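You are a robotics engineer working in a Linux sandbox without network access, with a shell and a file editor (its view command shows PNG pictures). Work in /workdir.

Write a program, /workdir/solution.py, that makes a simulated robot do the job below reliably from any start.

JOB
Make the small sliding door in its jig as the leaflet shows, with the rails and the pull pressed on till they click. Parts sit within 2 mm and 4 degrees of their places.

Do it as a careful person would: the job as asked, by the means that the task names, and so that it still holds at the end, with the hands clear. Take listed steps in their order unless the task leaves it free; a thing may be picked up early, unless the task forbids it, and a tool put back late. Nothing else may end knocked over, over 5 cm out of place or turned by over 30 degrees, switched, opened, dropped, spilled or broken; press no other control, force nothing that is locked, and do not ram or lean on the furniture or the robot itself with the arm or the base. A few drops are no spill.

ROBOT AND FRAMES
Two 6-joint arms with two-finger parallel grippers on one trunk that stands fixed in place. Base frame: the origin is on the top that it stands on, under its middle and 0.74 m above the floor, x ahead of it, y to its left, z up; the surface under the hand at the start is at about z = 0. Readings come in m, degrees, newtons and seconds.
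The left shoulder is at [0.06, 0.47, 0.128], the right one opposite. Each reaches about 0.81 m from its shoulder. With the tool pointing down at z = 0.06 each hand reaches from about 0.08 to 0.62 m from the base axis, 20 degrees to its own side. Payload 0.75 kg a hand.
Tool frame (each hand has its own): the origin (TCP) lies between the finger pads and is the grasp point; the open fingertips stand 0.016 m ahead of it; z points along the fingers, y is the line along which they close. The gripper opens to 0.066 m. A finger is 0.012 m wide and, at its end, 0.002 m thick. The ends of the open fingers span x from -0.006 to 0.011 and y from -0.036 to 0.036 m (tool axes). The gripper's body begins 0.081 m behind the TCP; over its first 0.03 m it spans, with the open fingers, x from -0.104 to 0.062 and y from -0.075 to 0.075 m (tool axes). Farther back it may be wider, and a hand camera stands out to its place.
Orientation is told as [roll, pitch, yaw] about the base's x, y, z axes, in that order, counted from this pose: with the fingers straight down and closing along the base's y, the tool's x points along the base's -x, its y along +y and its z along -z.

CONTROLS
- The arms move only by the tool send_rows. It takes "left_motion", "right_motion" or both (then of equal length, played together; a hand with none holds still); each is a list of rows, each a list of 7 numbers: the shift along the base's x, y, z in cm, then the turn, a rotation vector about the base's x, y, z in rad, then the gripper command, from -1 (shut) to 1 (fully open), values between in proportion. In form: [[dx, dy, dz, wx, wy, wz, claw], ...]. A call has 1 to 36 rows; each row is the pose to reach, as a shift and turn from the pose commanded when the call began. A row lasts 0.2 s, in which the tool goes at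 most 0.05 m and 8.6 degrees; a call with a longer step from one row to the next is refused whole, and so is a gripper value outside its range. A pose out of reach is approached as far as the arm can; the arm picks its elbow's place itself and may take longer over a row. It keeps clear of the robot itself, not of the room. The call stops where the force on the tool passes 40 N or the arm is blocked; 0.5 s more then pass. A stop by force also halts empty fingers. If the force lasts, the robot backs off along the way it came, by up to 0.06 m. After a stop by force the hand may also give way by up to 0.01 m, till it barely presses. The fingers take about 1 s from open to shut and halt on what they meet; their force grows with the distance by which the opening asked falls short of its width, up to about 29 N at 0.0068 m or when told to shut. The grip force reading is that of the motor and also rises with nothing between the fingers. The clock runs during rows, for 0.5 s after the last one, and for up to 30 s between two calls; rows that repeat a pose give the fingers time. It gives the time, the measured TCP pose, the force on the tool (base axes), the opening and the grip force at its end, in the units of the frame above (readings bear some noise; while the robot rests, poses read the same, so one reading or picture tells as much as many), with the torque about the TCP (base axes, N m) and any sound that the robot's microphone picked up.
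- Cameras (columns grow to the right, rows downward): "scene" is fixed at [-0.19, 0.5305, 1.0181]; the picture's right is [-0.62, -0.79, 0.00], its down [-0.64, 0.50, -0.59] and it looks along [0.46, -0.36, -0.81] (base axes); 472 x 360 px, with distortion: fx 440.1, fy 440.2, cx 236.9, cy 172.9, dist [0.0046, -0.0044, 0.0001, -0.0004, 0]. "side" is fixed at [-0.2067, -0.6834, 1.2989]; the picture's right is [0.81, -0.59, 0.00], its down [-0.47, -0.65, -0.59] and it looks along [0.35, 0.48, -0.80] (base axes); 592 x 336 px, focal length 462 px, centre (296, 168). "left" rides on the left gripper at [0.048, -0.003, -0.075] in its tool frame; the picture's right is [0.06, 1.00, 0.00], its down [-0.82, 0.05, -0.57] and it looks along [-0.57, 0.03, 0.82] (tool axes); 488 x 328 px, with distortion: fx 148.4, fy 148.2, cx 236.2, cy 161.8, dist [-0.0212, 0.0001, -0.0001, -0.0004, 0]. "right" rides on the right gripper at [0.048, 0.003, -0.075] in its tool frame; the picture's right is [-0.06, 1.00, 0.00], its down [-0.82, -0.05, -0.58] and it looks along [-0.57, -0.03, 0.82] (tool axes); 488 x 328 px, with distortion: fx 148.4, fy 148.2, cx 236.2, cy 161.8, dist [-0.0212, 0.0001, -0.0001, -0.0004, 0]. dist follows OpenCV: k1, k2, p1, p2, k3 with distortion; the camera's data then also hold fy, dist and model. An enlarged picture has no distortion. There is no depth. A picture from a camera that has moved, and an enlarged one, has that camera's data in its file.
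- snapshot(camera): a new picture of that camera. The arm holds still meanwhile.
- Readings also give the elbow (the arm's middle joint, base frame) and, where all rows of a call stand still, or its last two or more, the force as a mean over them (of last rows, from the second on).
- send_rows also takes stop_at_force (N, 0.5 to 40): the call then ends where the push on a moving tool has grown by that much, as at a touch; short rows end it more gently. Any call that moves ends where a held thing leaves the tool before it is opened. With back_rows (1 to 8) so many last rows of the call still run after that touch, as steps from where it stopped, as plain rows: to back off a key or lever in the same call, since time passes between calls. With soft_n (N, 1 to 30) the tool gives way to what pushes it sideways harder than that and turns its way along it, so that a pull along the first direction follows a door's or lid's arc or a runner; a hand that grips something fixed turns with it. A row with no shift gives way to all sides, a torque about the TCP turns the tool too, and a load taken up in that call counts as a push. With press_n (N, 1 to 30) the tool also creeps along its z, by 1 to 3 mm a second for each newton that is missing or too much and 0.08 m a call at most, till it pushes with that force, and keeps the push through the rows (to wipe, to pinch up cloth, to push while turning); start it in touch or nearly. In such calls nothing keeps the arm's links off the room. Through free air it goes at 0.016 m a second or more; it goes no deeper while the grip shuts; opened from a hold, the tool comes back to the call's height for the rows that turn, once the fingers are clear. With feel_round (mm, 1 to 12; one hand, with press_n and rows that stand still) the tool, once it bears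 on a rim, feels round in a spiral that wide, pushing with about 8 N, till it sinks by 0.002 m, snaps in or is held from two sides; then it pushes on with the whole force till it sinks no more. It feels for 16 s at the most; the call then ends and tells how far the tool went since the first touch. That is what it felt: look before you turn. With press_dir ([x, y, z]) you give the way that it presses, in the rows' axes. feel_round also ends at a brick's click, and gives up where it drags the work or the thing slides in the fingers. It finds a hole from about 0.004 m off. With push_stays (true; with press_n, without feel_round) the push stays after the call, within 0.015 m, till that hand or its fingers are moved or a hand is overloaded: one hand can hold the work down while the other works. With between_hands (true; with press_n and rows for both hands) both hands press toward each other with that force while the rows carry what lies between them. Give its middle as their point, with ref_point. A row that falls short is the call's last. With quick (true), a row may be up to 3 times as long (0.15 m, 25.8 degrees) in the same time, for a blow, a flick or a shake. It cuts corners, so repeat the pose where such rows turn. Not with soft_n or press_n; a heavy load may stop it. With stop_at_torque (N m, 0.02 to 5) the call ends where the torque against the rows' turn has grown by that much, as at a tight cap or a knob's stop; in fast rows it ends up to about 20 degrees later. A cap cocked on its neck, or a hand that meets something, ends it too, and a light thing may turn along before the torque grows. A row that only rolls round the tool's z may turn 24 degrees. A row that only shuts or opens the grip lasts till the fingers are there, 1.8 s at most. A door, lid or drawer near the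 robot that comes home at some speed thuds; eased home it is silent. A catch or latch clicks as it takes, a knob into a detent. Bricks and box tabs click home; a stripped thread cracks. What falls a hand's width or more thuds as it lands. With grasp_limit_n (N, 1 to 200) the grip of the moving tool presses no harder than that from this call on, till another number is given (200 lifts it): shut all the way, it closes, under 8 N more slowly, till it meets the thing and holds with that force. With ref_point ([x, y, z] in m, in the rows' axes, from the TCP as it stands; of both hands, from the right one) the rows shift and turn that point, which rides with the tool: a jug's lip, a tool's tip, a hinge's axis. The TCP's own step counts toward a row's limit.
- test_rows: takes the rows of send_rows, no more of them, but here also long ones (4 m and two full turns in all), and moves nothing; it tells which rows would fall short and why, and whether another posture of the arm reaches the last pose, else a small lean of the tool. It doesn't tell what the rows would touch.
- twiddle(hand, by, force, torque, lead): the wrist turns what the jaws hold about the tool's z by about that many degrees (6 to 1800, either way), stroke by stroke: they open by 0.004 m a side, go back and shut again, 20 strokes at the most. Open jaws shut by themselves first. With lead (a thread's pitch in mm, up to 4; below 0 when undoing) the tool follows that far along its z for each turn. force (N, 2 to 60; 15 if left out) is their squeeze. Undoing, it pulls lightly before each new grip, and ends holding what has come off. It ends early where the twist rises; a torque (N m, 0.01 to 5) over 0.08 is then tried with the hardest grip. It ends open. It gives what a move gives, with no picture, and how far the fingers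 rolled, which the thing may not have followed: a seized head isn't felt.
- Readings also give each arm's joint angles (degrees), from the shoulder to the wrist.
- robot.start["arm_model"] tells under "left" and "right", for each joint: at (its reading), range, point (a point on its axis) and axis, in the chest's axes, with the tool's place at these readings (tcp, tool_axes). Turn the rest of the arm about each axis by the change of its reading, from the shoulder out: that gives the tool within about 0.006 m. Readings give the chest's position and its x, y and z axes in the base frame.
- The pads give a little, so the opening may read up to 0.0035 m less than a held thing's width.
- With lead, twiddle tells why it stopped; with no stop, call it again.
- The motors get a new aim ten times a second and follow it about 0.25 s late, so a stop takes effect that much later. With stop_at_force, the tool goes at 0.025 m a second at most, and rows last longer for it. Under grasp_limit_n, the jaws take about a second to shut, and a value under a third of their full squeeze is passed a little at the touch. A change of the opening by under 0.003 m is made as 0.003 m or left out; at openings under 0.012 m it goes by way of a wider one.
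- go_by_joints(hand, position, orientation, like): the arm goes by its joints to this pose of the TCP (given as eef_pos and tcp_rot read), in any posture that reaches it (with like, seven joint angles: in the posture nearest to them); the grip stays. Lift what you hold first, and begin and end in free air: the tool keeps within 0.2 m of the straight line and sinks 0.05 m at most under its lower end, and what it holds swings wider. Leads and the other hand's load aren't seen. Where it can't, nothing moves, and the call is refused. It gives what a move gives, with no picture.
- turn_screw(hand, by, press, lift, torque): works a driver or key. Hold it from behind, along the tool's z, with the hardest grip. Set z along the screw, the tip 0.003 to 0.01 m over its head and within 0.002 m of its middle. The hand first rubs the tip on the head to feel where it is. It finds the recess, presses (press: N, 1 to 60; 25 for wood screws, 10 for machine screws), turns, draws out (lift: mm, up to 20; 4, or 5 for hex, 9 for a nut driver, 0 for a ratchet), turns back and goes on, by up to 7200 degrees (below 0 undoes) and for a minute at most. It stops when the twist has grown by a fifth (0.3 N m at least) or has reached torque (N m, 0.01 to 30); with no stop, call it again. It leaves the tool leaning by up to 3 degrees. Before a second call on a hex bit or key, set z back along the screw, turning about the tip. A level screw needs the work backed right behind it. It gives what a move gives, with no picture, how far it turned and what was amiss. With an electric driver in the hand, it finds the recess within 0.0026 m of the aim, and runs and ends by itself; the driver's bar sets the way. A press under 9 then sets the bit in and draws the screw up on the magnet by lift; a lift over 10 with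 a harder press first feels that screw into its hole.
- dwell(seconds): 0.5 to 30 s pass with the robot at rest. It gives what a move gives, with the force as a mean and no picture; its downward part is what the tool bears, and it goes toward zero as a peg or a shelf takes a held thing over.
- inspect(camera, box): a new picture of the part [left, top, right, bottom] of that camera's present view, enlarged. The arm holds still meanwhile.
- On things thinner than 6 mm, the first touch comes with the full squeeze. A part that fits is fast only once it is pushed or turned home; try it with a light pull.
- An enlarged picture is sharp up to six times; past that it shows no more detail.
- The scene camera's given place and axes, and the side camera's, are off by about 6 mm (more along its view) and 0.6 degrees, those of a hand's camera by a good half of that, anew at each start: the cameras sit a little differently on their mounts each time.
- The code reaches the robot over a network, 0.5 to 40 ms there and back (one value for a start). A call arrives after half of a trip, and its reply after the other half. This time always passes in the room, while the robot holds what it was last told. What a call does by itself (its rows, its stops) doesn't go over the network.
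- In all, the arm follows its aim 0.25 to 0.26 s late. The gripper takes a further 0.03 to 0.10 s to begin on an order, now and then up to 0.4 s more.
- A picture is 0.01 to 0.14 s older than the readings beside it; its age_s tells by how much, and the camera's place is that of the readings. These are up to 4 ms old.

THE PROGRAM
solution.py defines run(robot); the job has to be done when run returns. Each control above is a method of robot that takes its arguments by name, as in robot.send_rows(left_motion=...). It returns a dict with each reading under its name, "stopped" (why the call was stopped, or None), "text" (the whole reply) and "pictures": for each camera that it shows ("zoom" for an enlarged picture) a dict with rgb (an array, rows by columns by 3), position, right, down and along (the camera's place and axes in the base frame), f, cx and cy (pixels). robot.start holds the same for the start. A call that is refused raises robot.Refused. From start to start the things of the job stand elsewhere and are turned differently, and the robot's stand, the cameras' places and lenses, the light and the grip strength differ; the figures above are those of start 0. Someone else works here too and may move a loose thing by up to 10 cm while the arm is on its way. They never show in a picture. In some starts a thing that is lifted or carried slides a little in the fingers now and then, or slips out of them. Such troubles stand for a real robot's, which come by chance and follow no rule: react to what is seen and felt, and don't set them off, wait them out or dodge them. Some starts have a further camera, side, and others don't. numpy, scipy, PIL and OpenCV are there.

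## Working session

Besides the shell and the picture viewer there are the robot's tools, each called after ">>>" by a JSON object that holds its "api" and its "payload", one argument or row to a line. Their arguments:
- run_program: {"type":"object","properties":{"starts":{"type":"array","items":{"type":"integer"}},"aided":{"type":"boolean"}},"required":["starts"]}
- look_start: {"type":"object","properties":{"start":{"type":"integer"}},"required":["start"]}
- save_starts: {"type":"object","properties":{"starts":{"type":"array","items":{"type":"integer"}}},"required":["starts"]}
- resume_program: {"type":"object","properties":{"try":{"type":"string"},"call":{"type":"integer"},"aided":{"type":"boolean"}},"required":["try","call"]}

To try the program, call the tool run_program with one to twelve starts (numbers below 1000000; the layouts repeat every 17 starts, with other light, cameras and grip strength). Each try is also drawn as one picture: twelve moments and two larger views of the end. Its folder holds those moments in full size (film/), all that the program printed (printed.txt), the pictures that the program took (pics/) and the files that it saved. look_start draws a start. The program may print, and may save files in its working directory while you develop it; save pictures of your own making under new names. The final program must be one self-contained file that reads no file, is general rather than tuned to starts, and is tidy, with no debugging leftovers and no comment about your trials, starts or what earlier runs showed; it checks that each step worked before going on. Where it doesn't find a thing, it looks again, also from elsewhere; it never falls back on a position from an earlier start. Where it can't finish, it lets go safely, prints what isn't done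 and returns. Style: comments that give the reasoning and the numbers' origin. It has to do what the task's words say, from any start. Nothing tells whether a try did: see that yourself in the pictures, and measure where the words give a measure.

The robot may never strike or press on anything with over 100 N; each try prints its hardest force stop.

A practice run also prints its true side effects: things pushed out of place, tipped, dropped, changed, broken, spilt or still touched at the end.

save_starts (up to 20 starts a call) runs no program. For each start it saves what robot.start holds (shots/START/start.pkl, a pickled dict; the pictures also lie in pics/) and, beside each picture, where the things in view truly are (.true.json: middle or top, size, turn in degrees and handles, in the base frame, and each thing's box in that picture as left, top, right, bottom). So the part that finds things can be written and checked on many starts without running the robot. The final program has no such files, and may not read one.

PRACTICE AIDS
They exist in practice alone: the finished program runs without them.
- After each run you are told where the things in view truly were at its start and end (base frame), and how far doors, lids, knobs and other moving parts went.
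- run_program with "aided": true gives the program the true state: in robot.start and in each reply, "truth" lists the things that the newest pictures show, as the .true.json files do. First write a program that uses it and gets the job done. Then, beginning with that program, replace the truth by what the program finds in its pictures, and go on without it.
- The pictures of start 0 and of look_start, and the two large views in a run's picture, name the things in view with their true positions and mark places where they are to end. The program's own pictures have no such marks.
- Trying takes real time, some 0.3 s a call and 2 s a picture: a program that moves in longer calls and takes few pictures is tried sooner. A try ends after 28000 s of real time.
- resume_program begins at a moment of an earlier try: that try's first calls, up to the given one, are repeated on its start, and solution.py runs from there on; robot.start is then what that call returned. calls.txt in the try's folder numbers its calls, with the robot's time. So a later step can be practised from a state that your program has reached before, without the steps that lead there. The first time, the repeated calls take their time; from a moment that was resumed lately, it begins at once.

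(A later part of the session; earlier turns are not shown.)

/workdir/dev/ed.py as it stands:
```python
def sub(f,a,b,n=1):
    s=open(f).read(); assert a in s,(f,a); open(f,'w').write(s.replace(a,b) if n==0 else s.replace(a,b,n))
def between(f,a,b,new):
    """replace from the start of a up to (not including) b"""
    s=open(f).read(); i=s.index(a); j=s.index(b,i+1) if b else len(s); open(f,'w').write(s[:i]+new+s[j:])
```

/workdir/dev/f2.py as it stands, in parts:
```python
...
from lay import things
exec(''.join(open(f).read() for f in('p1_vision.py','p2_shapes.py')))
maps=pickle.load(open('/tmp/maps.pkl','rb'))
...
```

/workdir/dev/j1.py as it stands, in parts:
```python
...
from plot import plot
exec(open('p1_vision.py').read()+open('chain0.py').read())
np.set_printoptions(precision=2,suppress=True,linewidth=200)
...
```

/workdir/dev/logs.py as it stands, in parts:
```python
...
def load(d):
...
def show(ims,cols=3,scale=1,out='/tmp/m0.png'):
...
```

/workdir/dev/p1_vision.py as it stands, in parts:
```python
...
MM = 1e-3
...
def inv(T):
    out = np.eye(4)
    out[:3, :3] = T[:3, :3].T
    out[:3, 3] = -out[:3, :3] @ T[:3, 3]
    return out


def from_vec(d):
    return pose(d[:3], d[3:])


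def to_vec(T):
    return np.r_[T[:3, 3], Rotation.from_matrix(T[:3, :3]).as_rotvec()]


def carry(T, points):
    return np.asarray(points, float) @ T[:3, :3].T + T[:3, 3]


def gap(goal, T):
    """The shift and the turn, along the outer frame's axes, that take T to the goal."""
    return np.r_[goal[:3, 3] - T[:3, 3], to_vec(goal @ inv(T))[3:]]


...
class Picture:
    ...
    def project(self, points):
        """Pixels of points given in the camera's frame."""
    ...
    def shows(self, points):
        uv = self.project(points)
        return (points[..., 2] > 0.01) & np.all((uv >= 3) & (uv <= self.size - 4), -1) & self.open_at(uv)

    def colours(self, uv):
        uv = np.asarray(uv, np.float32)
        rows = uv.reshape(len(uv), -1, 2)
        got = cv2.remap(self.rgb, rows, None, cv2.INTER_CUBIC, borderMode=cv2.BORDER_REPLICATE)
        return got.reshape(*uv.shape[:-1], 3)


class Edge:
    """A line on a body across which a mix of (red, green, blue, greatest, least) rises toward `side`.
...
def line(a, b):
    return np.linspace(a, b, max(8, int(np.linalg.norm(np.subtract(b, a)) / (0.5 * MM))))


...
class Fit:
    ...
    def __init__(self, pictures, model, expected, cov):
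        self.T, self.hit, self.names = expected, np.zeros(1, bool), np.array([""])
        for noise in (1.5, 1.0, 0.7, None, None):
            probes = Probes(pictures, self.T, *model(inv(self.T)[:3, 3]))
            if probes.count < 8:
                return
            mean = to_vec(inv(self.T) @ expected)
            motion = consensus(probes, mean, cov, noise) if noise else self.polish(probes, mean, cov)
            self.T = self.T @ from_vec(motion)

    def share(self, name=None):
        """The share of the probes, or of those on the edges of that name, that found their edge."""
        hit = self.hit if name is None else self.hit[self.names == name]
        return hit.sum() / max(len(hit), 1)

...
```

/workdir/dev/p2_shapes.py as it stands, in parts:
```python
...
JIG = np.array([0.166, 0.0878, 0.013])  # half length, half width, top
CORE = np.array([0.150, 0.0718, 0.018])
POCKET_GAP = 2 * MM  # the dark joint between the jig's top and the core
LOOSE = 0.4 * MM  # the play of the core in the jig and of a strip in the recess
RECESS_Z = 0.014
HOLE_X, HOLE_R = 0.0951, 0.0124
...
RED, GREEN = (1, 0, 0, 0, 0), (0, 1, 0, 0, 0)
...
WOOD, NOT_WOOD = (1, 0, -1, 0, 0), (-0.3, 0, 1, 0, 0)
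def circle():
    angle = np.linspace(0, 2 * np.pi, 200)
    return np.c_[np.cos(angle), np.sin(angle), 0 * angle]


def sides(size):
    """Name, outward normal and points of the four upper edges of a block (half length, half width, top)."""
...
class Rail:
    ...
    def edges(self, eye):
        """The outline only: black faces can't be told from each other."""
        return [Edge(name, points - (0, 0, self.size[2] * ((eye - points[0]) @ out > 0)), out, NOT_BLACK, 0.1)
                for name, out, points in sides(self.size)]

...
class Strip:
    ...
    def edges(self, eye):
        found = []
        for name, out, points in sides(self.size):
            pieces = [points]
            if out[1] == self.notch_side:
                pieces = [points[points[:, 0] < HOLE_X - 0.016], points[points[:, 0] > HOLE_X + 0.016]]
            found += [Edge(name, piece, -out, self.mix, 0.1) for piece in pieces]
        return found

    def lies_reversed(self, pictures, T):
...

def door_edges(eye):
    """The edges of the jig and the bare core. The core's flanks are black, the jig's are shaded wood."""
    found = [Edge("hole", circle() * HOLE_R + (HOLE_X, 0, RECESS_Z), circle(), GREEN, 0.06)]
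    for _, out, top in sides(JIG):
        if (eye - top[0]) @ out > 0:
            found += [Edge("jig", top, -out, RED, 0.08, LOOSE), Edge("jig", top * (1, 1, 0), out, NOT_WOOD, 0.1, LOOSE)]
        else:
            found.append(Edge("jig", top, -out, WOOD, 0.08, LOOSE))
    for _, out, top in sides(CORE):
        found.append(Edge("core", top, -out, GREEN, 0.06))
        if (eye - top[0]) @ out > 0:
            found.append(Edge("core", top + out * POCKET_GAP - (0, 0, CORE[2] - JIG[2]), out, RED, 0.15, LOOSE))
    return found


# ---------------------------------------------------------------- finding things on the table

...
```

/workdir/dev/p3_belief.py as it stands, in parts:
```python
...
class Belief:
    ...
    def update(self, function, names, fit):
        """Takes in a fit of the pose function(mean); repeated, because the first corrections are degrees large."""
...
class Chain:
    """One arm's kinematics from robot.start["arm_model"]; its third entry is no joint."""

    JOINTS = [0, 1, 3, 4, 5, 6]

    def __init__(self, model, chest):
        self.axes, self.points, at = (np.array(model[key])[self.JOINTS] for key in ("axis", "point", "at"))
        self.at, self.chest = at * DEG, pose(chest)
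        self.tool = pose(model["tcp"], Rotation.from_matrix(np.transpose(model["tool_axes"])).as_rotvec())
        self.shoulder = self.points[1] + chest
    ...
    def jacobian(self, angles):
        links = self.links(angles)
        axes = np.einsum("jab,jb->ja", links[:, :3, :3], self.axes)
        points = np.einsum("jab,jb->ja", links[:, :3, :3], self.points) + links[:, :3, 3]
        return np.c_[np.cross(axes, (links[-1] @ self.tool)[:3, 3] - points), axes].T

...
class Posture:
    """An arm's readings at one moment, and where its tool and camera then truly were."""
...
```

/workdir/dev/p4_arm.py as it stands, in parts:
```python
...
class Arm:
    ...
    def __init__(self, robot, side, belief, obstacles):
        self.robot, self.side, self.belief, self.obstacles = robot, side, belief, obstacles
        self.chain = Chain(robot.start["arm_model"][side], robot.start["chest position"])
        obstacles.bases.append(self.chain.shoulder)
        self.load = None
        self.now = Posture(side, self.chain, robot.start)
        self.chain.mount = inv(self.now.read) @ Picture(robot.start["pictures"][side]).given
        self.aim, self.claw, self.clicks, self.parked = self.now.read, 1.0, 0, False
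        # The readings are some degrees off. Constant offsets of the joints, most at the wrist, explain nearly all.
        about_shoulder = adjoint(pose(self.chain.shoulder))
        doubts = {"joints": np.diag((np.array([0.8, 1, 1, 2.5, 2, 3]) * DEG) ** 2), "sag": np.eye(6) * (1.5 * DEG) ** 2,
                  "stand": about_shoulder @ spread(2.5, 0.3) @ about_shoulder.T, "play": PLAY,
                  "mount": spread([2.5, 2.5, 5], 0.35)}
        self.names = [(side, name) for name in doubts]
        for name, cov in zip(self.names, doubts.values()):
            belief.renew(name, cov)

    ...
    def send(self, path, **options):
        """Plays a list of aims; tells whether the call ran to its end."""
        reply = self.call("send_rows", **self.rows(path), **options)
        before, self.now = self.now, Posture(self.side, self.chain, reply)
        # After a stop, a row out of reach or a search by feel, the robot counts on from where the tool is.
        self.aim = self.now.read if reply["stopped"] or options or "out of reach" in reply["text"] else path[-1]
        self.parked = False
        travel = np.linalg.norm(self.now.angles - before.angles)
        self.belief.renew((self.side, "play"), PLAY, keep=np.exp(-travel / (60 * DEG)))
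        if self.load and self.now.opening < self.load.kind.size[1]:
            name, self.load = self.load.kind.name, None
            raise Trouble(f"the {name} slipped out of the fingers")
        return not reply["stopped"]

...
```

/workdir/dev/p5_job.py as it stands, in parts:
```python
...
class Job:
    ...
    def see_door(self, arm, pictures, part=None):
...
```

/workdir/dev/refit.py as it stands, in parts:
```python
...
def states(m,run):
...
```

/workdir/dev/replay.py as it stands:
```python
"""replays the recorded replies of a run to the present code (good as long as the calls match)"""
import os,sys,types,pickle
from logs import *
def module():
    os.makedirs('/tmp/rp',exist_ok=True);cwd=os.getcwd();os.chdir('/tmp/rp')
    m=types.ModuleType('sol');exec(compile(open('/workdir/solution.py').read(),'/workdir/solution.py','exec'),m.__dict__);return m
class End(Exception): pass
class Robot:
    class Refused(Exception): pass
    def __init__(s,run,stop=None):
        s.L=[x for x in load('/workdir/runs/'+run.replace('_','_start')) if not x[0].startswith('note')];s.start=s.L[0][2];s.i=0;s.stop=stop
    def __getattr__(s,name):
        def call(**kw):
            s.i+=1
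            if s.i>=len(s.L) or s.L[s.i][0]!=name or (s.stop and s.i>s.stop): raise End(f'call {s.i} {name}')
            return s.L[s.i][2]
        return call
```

View /tmp/m0.png

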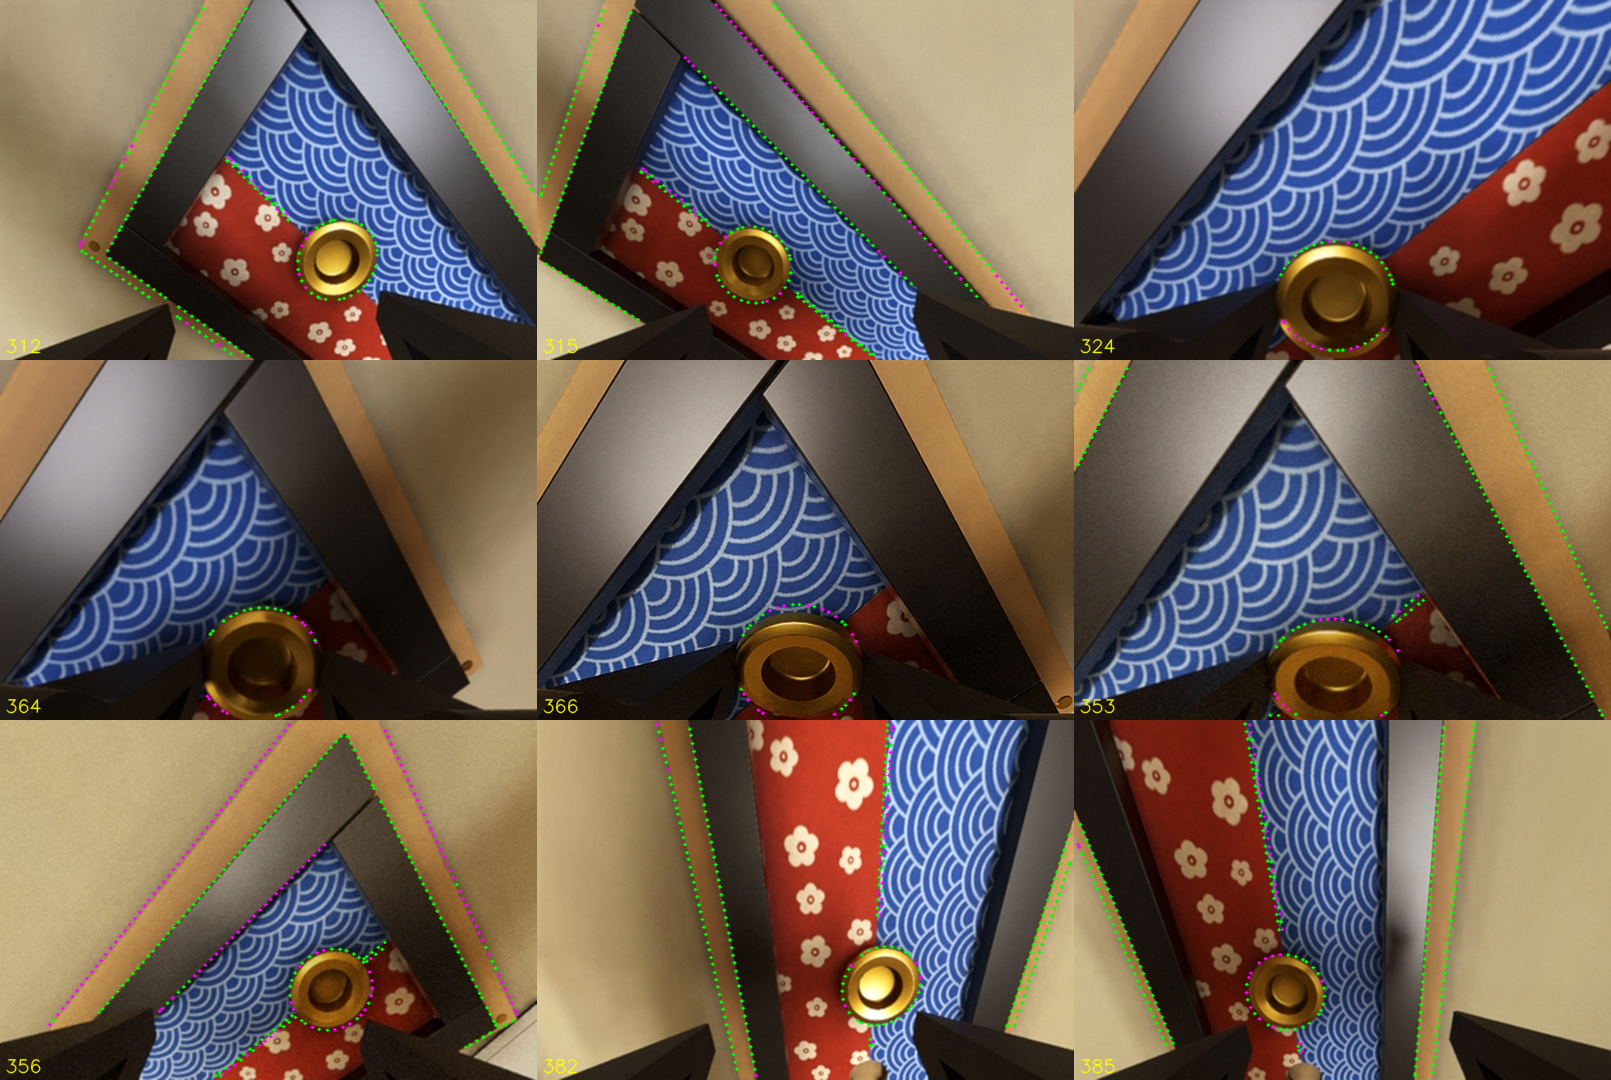

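```bash
cd /workdir/dev; cat > jt.py <<'E'
"""python jt.py RUN c0 c1 : joint steps, commanded and actual"""
import sys
from replay import *
m=module();np.set_printoptions(precision=2,suppress=True,linewidth=200,floatmode='fixed',sign=' ')
L=[x for x in load('/workdir/runs/'+sys.argv[1].replace('_','_start')) if not x[0].startswith('note')]
S=L[0][2];ch={s:m.Chain(S['arm_model'][s],S['chest position']) for s in('left','right')}
for a,b in zip(sys.argv[2::2],sys.argv[3::2]):
  prev=None
  for i in range(int(a)-5,int(b)+1):
    n,k,r=L[i]
    if n!='send_rows': continue
    side=[s for s in ch if s+'_motion' in k][0];p=m.Posture(side,ch[side],r)
    if prev is not None and i>=int(a):
        J=ch[side].jacobian(p.angles);row=np.array(k[side+'_motion'][-1][:6])/[100,100,100,1,1,1]
        print(i,'cmd',np.linalg.solve(J,row)/m.DEG,'got',' '.join('%4.1f'%v if abs(v)>.01 else '   .' for v in (p.angles-prev.angles)/m.DEG),'tip',np.round((p.read-prev.read)[:3,3]*1e3,1).tolist(),'push %.0f'%p.push)
    prev=p
  print()
E
python jt.py 014_0 662 684 360 375; python jt.py 014_7 936 953
```

```text
662 cmd [ 0.00  0.21  0.01  0.00 -0.00 -0.00] got    .  0.3  0.1    . -0.1    . tip [-0.1, -0.1, -2.5] push 1
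666 cmd [-0.00  0.00 -0.00 -0.00 -0.09  0.00] got    .    .    .    .    .    . tip [0.0, -0.1, -0.2] push -1
667 cmd [-0.00  0.00 -0.01 -0.00 -0.10  0.00] got    .    .    .    .    .    . tip [0.0, 0.0, -0.2] push 1
668 cmd [-0.00  0.00 -0.01 -0.00 -0.10  0.00] got    .  0.2    .    .    .    . tip [-0.2, -0.3, -0.7] push -1
669 cmd [ 0.00  0.00 -0.01 -0.00 -0.15  0.00] got    .    .    . -0.1 -0.4    . tip [0.9, 1.0, -1.2] push 1
670 cmd [ 0.00 -0.00  0.01  0.08  0.15  0.00] got    .    .  0.2    . -0.1    . tip [-0.3, -0.4, -1.2] push 2
674 cmd [ 0.00  0.00  0.00  0.14 -0.00  0.00] got    .    .    .  0.2    .    . tip [-0.4, 0.1, -0.1] push -0
678 cmd [ 0.00  0.22  0.00  0.00 -0.00 -0.00] got    .  0.1  0.3    . -0.3    . tip [-0.2, -0.6, -1.6] push 1
679 cmd [ 0.00  0.16  0.01  0.00 -0.00 -0.00] got    .    .    .    .  0.6    . tip [-1.0, -1.4, 0.1] push -1
680 cmd [ 0.00  0.12  0.01  0.00 -0.00 -0.00] got    .    .    .    .    .    . tip [-0.1, -0.2, -0.6] push 0
681 cmd [ 0.00  0.11  0.00  0.00 -0.00 -0.00] got    .  0.1    .    .    .    . tip [0.0, 0.1, -0.2] push -1
682 cmd [ 0.00  0.21  0.01  0.00 -0.00 -0.00] got    .    .  0.1    . -0.5  0.1 tip [0.6, 0.7, -1.0] push 5
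683 cmd [ 0.00  0.21  0.01  0.00 -0.01 -0.00] got    .    .    .    .    .    . tip [0.0, 0.0, -0.1] push 5
684 cmd [ 0.00  0.21  0.02  0.00 -0.01 -0.00] got    .    . -0.1    .  0.1    . tip [0.0, 0.0, 0.0] push 5

360 cmd [ 0.03  0.05  0.21 -0.05 -0.23 -0.05] got    .  0.2  0.4    . -0.5    . tip [-0.4, 0.4, -3.2] push 0
361 cmd [-0.00  0.23  0.00  0.00  0.00 -0.00] got    .    .    .    . -0.2    . tip [0.0, -0.3, -0.7] push 1
362 cmd [-0.00  0.23 -0.00  0.00  0.00 -0.00] got    .  0.5  0.1    .  0.2 -0.3 tip [-1.2, 1.5, -4.5] push -1
366 cmd [ 0.00  0.00  0.00 -0.00 -0.12  0.08] got    .    .    .    . -0.1    . tip [0.2, -0.3, -0.2] push 0
370 cmd [-0.00  0.23 -0.00  0.00  0.00 -0.00] got    .    .  0.6    . -0.4    . tip [-0.7, 1.3, -2.7] push -0
371 cmd [-0.00  0.23 -0.00  0.00  0.00 -0.00] got    .  0.3 -0.1 -0.1  0.3    . tip [-0.3, 0.7, -2.0] push -2
372 cmd [ 0.00  0.16 -0.00 -0.00 -0.00  0.00] got    .    .    .    .    .    . tip [0.0, 0.0, -0.4] push -1
373 cmd [ 0.00  0.12  0.00 -0.00 -0.00  0.00] got    .  0.1    .    .    .    . tip [0.1, 0.1, -0.4] push 2
374 cmd [ 0.00  0.23  0.00 -0.00 -0.00  0.00] got    .    .    .    .    .  0.1 tip [0.1, 0.0, -0.1] push 2
375 cmd [ 0.00  0.23  0.00 -0.00 -0.00  0.00] got    .  0.1 -0.1  0.1    . -0.2 tip [-0.1, 0.0, -0.7] push 3

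936 cmd [-0.11  0.19 -0.16 -0.02  0.01 -0.08] got -0.1  0.1    .    .    .    . tip [0.5, 0.4, -0.3] push 0
937 cmd [ 0.00  0.33  0.01 -0.00 -0.00  0.00] got    .  0.7 -0.1    .  0.2    . tip [-0.7, 1.1, -4.3] push -1
938 cmd [ 0.00  0.33  0.01 -0.00 -0.00  0.00] got    .  0.1    .    . -0.2 -0.1 tip [0.5, -0.3, -0.6] push -1
939 cmd [ 0.00  0.27  0.01 -0.00 -0.00  0.00] got    .  0.6    .    .  0.2 -0.1 tip [-0.6, 0.9, -3.1] push -1
943 cmd [ 0.00  0.01 -0.01  0.00 -0.37 -0.43] got -0.1    .    .    . -0.1 -0.1 tip [0.6, 0.0, -0.1] push -0
944 cmd [ 0.01  0.01 -0.01  0.09 -0.28 -0.49] got -0.1  0.1    .  0.3 -0.3 -1.0 tip [0.1, -1.0, -0.6] push -1
945 cmd [ 0.00  0.00 -0.00  0.00 -0.09 -0.00] got -0.1    . -0.1    . -0.1    . tip [0.5, -0.2, 0.0] push -0
949 cmd [ 0.00  0.33  0.01 -0.00 -0.00  0.00] got    .  0.1    .  0.1 -0.4    . tip [1.1, -1.2, -0.3] push 1
950 cmd [ 0.00  0.33  0.01 -0.00 -0.00  0.00] got    .  0.2    . -0.3    .  0.1 tip [0.4, 0.7, -0.9] push 2
951 cmd [ 0.00  0.33  0.01 -0.00 -0.00  0.00] got    .  0.5    .    . -0.1    . tip [-0.4, 0.1, -3.1] push 1
952 cmd [ 0.00  0.33  0.01 -0.00 -0.00  0.00] got    .  0.1    .    .    .    . tip [-0.2, 0.4, -1.0] push 2
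953 cmd [-0.00  0.32  0.01  0.00 -0.00 -0.00] got  0.1  0.2    .    .    .    . tip [0.1, -0.1, -0.9] push 3
```

```bash
cd /workdir/dev; python - <<'E'
from logs import *
import os
for d in sorted(os.listdir('/workdir/runs'))[::-1]:
    try: L=load('/workdir/runs/'+d)
    except Exception as e: continue
    if L and L[0][2].get('truth'):
        print(d,len(L));
        for t in L[0][2]['truth']: print(str(t)[:230])
        import collections
        print(collections.Counter((n,bool(r.get('truth')),bool(r.get('pictures'))) for n,k,r in L if isinstance(r,dict)))
        break
E
cat > pegs.py <<'E'
from refit import *
m=module();m.note=lambda *a,**k:None
ims=[]
for label,k,j,arm,part,pics in states(m,'014_11'):
    if label.startswith('door') and k['pic'] in (82,85):
        ps=pics();j.see_door(arm,ps,part)
        x,y=np.meshgrid(np.arange(-.17,.17,.00025),np.arange(.09,-.09,-.00025));P=m.carry(m.inv(arm.camera)@j.door,np.dstack([x,y,0*x+.018]))
        im=np.zeros(x.shape+(3,),np.uint8)
        for p in ps[::-1]:
            s=p.shows(P);im[s]=p.colours(p.project(P)).clip(0,255)[s]
        for v in range(-160,170,20): cv2.line(im,((v+170)*4,0),((v+170)*4,20),(0,255,0));cv2.putText(im,str(v),((v+170)*4-15,35),0,.45,(0,255,0))
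        ims.append(im)
show(ims[:1],1)
E
python pegs.py
```

```text
012_start7 484
{'name': 'red blossom strip', 'centre': [0.235, 0.401, 0.018], 'size': [0.269, 0.056, 0.004], 'yaw': -95.0, 'tilt': 0, 'foot_top_z': [0.016, 0.02]}
{'name': 'blue wave strip', 'centre': [0.222, -0.251, 0.018], 'size': [0.269, 0.056, 0.004], 'yaw': -92.0, 'tilt': 0, 'foot_top_z': [0.016, 0.02]}
{'name': 'long black rail', 'centre': [0.107, 0.168, 0.006], 'size': [0.3, 0.02, 0.012], 'yaw': 74.0, 'tilt': 0, 'foot_top_z': [0.0, 0.012]}
{'name': 'short black rail', 'centre': [0.339, -0.147, 0.006], 'size': [0.02, 0.103, 0.012], 'yaw': -151.0, 'tilt': 0, 'foot_top_z': [0.0, 0.012]}
{'name': 'long black rail', 'centre': [0.499, 0.413, 0.006], 'size': [0.3, 0.02, 0.012], 'yaw': -146.0, 'tilt': 0, 'foot_top_z': [0.0, 0.012]}
{'name': 'short black rail', 'centre': [0.429, -0.189, 0.006], 'size': [0.02, 0.103, 0.012], 'yaw': 9.0, 'tilt': 0, 'foot_top_z': [0.0, 0.012]}
{'name': 'brass pull', 'centre': [0.096, -0.171, 0.007], 'size': [0.04, 0.04, 0.014], 'yaw': 68.0, 'tilt': 0, 'foot_top_z': [0.0, 0.015]}
Counter({('send_rows', True, False): 281, ('snapshot', True, True): 41, ('inspect', True, True): 34, ('test_rows', True, False): 8, ('start', True, True): 1})
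```

View /tmp/m0.png

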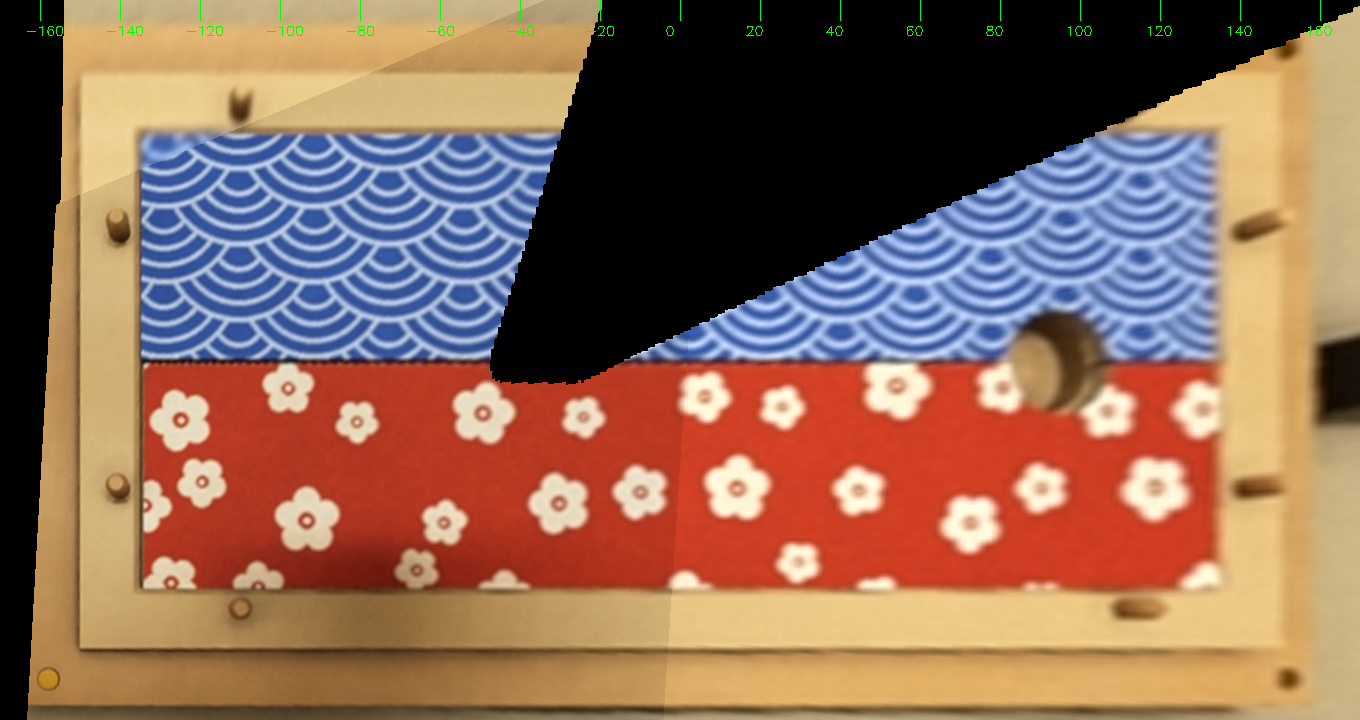

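```bash
cd /workdir/dev; cat > doorhist.py <<'E'
import sys
from refit import *
m=module();got={};m.note=lambda name,fit=None,**kw:got.update(fit=fit,**kw)
for run in sys.argv[1:]:
    last=None;out=[]
    for label,k,j,arm,part,pics in states(m,run):
        if not(label.startswith('door') and part and part.holder): continue
        key=k['part'][1].tobytes()
        if key!=last: out.append([part.kind.name[:5]]);last=key
        a=m.inv(j.door)@arm.tool
        j.see_door(arm,pics(),part);f=got['fit']
        d=m.gap(m.inv(j.door)@arm.tool,a)*m.U
        out[-1].append(f"{f.share():.2f} {d[0]:.1f} {d[1]:.1f} {d[2]:.1f} {d[5]:.2f}")
    for o in out: print(run,' | '.join(o[:5]))
E
OMP_NUM_THREADS=1 python doorhist.py 014_0 014_12 014_11
```

```text
014_0 blue  | 0.99 -0.9 0.2 -1.7 -0.07 | 0.94 0.4 -0.1 -0.1 0.06 | 0.94 0.0 -0.0 -0.0 0.03
014_0 red s | 0.98 1.1 -0.4 -1.0 -0.01 | 0.94 -0.0 0.1 -0.1 -0.00 | 0.97 -0.2 -0.1 0.2 -0.03 | 0.97 0.0 0.3 -0.2 -0.01
014_0 long  | 0.91 0.9 0.4 0.6 0.05 | 0.90 0.0 -0.5 0.2 0.01 | 0.89 0.0 -0.0 0.0 -0.03 | 0.87 -0.1 0.5 -0.2 -0.21
014_0 long  | 0.92 0.7 -0.3 1.0 0.06 | 0.89 0.1 -0.1 0.5 -0.02 | 0.88 0.1 -0.1 0.0 -0.02 | 0.89 0.1 -0.0 0.1 -0.01
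014_0 long  | 0.82 0.1 0.6 -0.6 0.07 | 0.79 -0.0 0.1 -0.1 0.07 | 0.79 0.0 -0.1 0.1 0.01 | 0.77 -0.0 0.0 -0.0 0.01
014_0 long  | 0.91 -0.9 -1.1 -0.5 -0.07 | 0.93 -0.1 -0.1 0.1 -0.03 | 0.92 -0.3 0.0 0.2 0.03 | 0.92 -0.1 0.0 -0.2 0.00
014_0 short | 0.75 0.8 -0.8 -0.5 0.02 | 0.73 -0.4 0.1 -0.0 0.02 | 0.69 -0.2 -0.0 -0.0 0.03
014_0 short | 0.88 -0.0 -0.9 -0.3 -0.07 | 0.91 -0.2 -0.3 0.3 0.06 | 0.81 -0.1 -0.0 -0.2 0.09
014_0 short | 0.86 -0.8 -0.1 -0.7 0.05 | 0.92 -0.3 0.1 0.6 -0.06 | 0.93 -0.1 0.0 0.1 -0.02
014_0 pull | 0.80 0.1 0.3 -0.2 -0.10 | 0.79 -0.1 -0.1 0.1 -0.00 | 0.82 -0.0 0.1 0.1 0.03 | 0.81 -0.0 0.1 -0.1 0.01
014_0 pull | 0.82 -0.9 -0.7 0.3 -0.10 | 0.85 -0.0 0.2 0.0 0.02 | 0.94 -0.7 -0.9 0.5 0.23 | 0.93 0.4 0.0 0.1 0.03
014_0 pull | 0.84 -0.4 -0.4 0.1 -0.03 | 0.88 0.1 -0.2 -0.0 0.03 | 0.98 0.2 -0.9 0.5 0.18 | 0.98 0.0 0.0 -0.0 0.03
014_0 pull | 0.88 0.1 0.2 -0.2 0.01 | 0.84 0.2 0.0 -0.0 -0.05 | 0.68 -0.5 0.0 0.1 0.03
014_12 blue  | 0.99 -0.0 0.4 -0.1 0.07 | 0.97 -0.1 0.1 -0.1 -0.04 | 0.98 0.0 -0.0 -0.0 0.01
014_12 red s | 0.99 0.9 0.1 -2.5 -0.04 | 0.95 0.1 -0.1 -0.4 -0.01 | 0.95 0.1 0.0 0.1 0.00
014_12 long  | 0.91 1.5 -0.1 0.5 0.05 | 0.88 0.4 -0.1 0.2 -0.04 | 0.85 0.2 -0.1 0.3 -0.02
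014_12 long  | 0.88 0.9 -0.9 -1.0 -0.08 | 0.85 -0.0 -0.0 -0.2 -0.00 | 0.84 -0.2 -0.0 0.1 0.03 | 0.84 -0.1 0.2 -0.1 -0.03
014_12 long  | 0.91 -0.5 -0.5 0.3 0.01 | 0.88 0.2 -0.1 -0.1 -0.00 | 0.86 -0.1 0.0 0.1 0.02 | 0.86 -0.1 -0.1 0.1 -0.00
014_12 short | 0.92 0.7 -0.5 -0.2 -0.03 | 0.95 0.2 0.2 0.2 0.06
014_12 short | 0.92 -1.6 -0.6 0.0 0.04 | 0.93 -0.4 -0.6 -0.4 0.05 | 0.89 -0.2 -0.1 -0.2 -0.03
014_12 pull | 0.94 1.2 -1.7 0.5 0.18 | 0.95 0.3 0.9 0.1 -0.02 | 0.94 0.1 -0.1 -0.2 -0.06 | 0.96 0.1 0.2 0.0 -0.02
014_12 pull | 0.98 -1.0 -1.2 -0.1 0.06 | 0.99 -0.3 0.0 0.1 0.08 | 0.99 0.1 -0.2 0.1 0.06 | 0.95 -0.2 -0.1 0.0 -0.05
014_11 blue  | 0.98 -0.3 0.4 -1.3 -0.01 | 0.89 -0.2 -0.2 -0.2 -0.07
014_11 red s | 0.99 0.5 0.6 -1.4 -0.05 | 0.97 -0.1 -0.0 0.1 0.01 | 0.95 -0.5 -0.1 -0.0 -0.01
014_11 long  | 0.85 0.6 -0.1 -1.3 0.23 | 0.92 -0.3 -0.9 -0.3 -0.05 | 0.90 -0.3 -0.0 0.0 -0.00 | 0.90 0.4 0.0 0.0 0.03
014_11 long  | 0.84 1.5 -1.2 0.9 0.11 | 0.82 -0.1 -0.3 0.0 0.13 | 0.83 0.0 -0.0 0.1 -0.00
014_11 short | 0.80 1.0 -0.1 -0.3 -0.10 | 0.70 0.7 1.2 2.5 -0.53 | 0.77 0.0 0.1 0.6 0.02
014_11 short | 0.93 -0.1 0.9 -0.8 -0.04 | 0.85 0.1 0.5 0.2 0.05 | 0.84 -0.0 0.2 -0.2 0.00 | 0.84 0.0 0.1 0.0 0.00
014_11 short | 0.92 -0.8 0.2 -0.5 -0.15 | 0.89 -0.1 -0.0 0.2 0.01 | 0.86 -0.1 0.1 -0.1 0.00
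014_11 pull | 0.89 -0.3 -0.8 -0.0 -0.14 | 0.73 -0.3 0.2 0.1 -0.06 | 0.73 -0.2 -0.2 0.1 0.04
014_11 pull | 0.97 -0.4 -0.0 0.1 0.02 | 0.96 -0.3 -0.2 -0.1 -0.05 | 0.99 -0.1 0.3 0.1 -0.00 | 0.81 -0.6 -0.5 -0.1 0.02
```

```bash
cd /workdir/dev; mkdir -p old/v2; cp p?_*.py rec2.py old/v2/; cat ed.py build.sh; python - <<'E'
from ed import *
# ---- p1
f='p1_vision.py'
sub(f,'''            self.T = self.T @ from_vec(motion)

    def share''','''            self.T = self.T @ from_vec(motion)
        stray = to_vec(inv(expected) @ self.T)
        self.hit &= stray @ np.linalg.solve(cov, stray) < 25  # five deviations away lie the edges of something else

    def share''')
# ---- p2
f='p2_shapes.py'
sub(f,'''LOOSE = 0.4 * MM  # the play of the core in the jig and of a strip in the recess
''','''LOOSE = 0.4 * MM  # the play of a strip in the recess
SHADE = 0.8 * MM  # a hard shadow can be as black as a rail, and then moves its outline by about twice this
''')
sub(f,'''            if out[1] == self.notch_side:
                pieces = [points[points[:, 0] < HOLE_X - 0.016], points[points[:, 0] > HOLE_X + 0.016]]
''','''            if out[1] == self.notch_side:
                pieces = [points[points[:, 0] < HOLE_X - 0.016], points[points[:, 0] > HOLE_X + 0.016]]
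                arc = circle()[:100] * -self.notch_side
                found.append(Edge("notch", arc * HOLE_R + (HOLE_X, *points[0, 1:]), arc, self.mix, 0.1))
''')
between(f,'def door_edges(eye):','# ---------------------------------------------------------------- finding','''def jig_edges(eye):
    """The jig's outer edges. A flank that faces the eye is shaded wood, between the light top and the table."""
    found = []
    for _, out, top in sides(JIG):
        if (eye - top[0]) @ out > 0:
            found += [Edge("jig", top, -out, RED, 0.08, LOOSE), Edge("jig", top * (1, 1, 0), out, NOT_WOOD, 0.1, SHADE)]
        else:
            found.append(Edge("jig", top, -out, WOOD, 0.08, LOOSE))
    return found


def core_edges():
    """The core is paler than the jig and than its own flanks and hole."""
    hole = Edge("hole", circle() * HOLE_R + (HOLE_X, 0, RECESS_Z), circle(), GREEN, 0.06)
    return [hole] + [Edge("core", top, -out, GREEN, 0.06) for _, out, top in sides(CORE)]


''')
sub(f,'''POCKET_GAP = 2 * MM  # the dark joint between the jig's top and the core
''','')
E
sed -n 105,135p p2_shapes.py
```

```text
def sub(f,a,b,n=1):
    s=open(f).read(); assert a in s,(f,a); open(f,'w').write(s.replace(a,b) if n==0 else s.replace(a,b,n))
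def between(f,a,b,new):
    """replace from the start of a up to (not including) b"""
    s=open(f).read(); i=s.index(a); j=s.index(b,i+1) if b else len(s); open(f,'w').write(s[:i]+new+s[j:])
#!/bin/bash
cd /workdir/dev
if [ "$1" = final ]; then cat p[1-9]_*.py | grep -v '#DEV' > ../solution.py; else cat p[1-9]_*.py $1 rec2.py > ../solution.py; fi
python -m py_compile ../solution.py && wc -l ../solution.py
        rim[np.sum((eye - rim) * out, 1) < 0, 2] += 1.8 * MM  # the far outline is where the flange's bevel begins
        return [Edge("side", rim[i:i + 50], out[i:i + 50], NOT_BRASS, 0.08) for i in range(0, 200, 50)]

    @staticmethod
    def likeness(r, g, b):
        return np.minimum((g - b) / (g + 0.15) / 0.35, (g / (r + 0.02) - 0.55) / 0.15)


BLUE_STRIP = Strip("blue strip", (-1, 0, 1), (-0.75, 0, 1, 0, 0), -1)
RED_STRIP = Strip("red strip", (1, -1, 0), (1, -1.25, 0, 0, 0), 1)
LONG_RAIL, SHORT_RAIL = Rail("long rail", 0.300, PEG_HEIGHT), Rail("short rail", 0.103, 0.012)
PULL = Pull()
KINDS = (BLUE_STRIP, RED_STRIP, LONG_RAIL, SHORT_RAIL, PULL)


def bulk(kind, T, margin, as_backdrop=False):
    """The box round a part at pose T."""
    return T @ flat(0, 0, kind.size[2] / 2), kind.size * (1, 1, 0.5) + margin, as_backdrop


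def corners(kind):
    return kind.size * [(-1, -1, 0), (-1, 1, 0), (1, -1, 0), (1, 1, 0)]


def jig_edges(eye):
    """The jig's outer edges. A flank that faces the eye is shaded wood, between the light top and the table."""
    found = []
    for _, out, top in sides(JIG):
        if (eye - top[0]) @ out > 0:
            found += [Edge("jig", top, -out, RED, 0.08, LOOSE), Edge("jig", top * (1, 1, 0), out, NOT_WOOD, 0.1, SHADE)]
        else:
```

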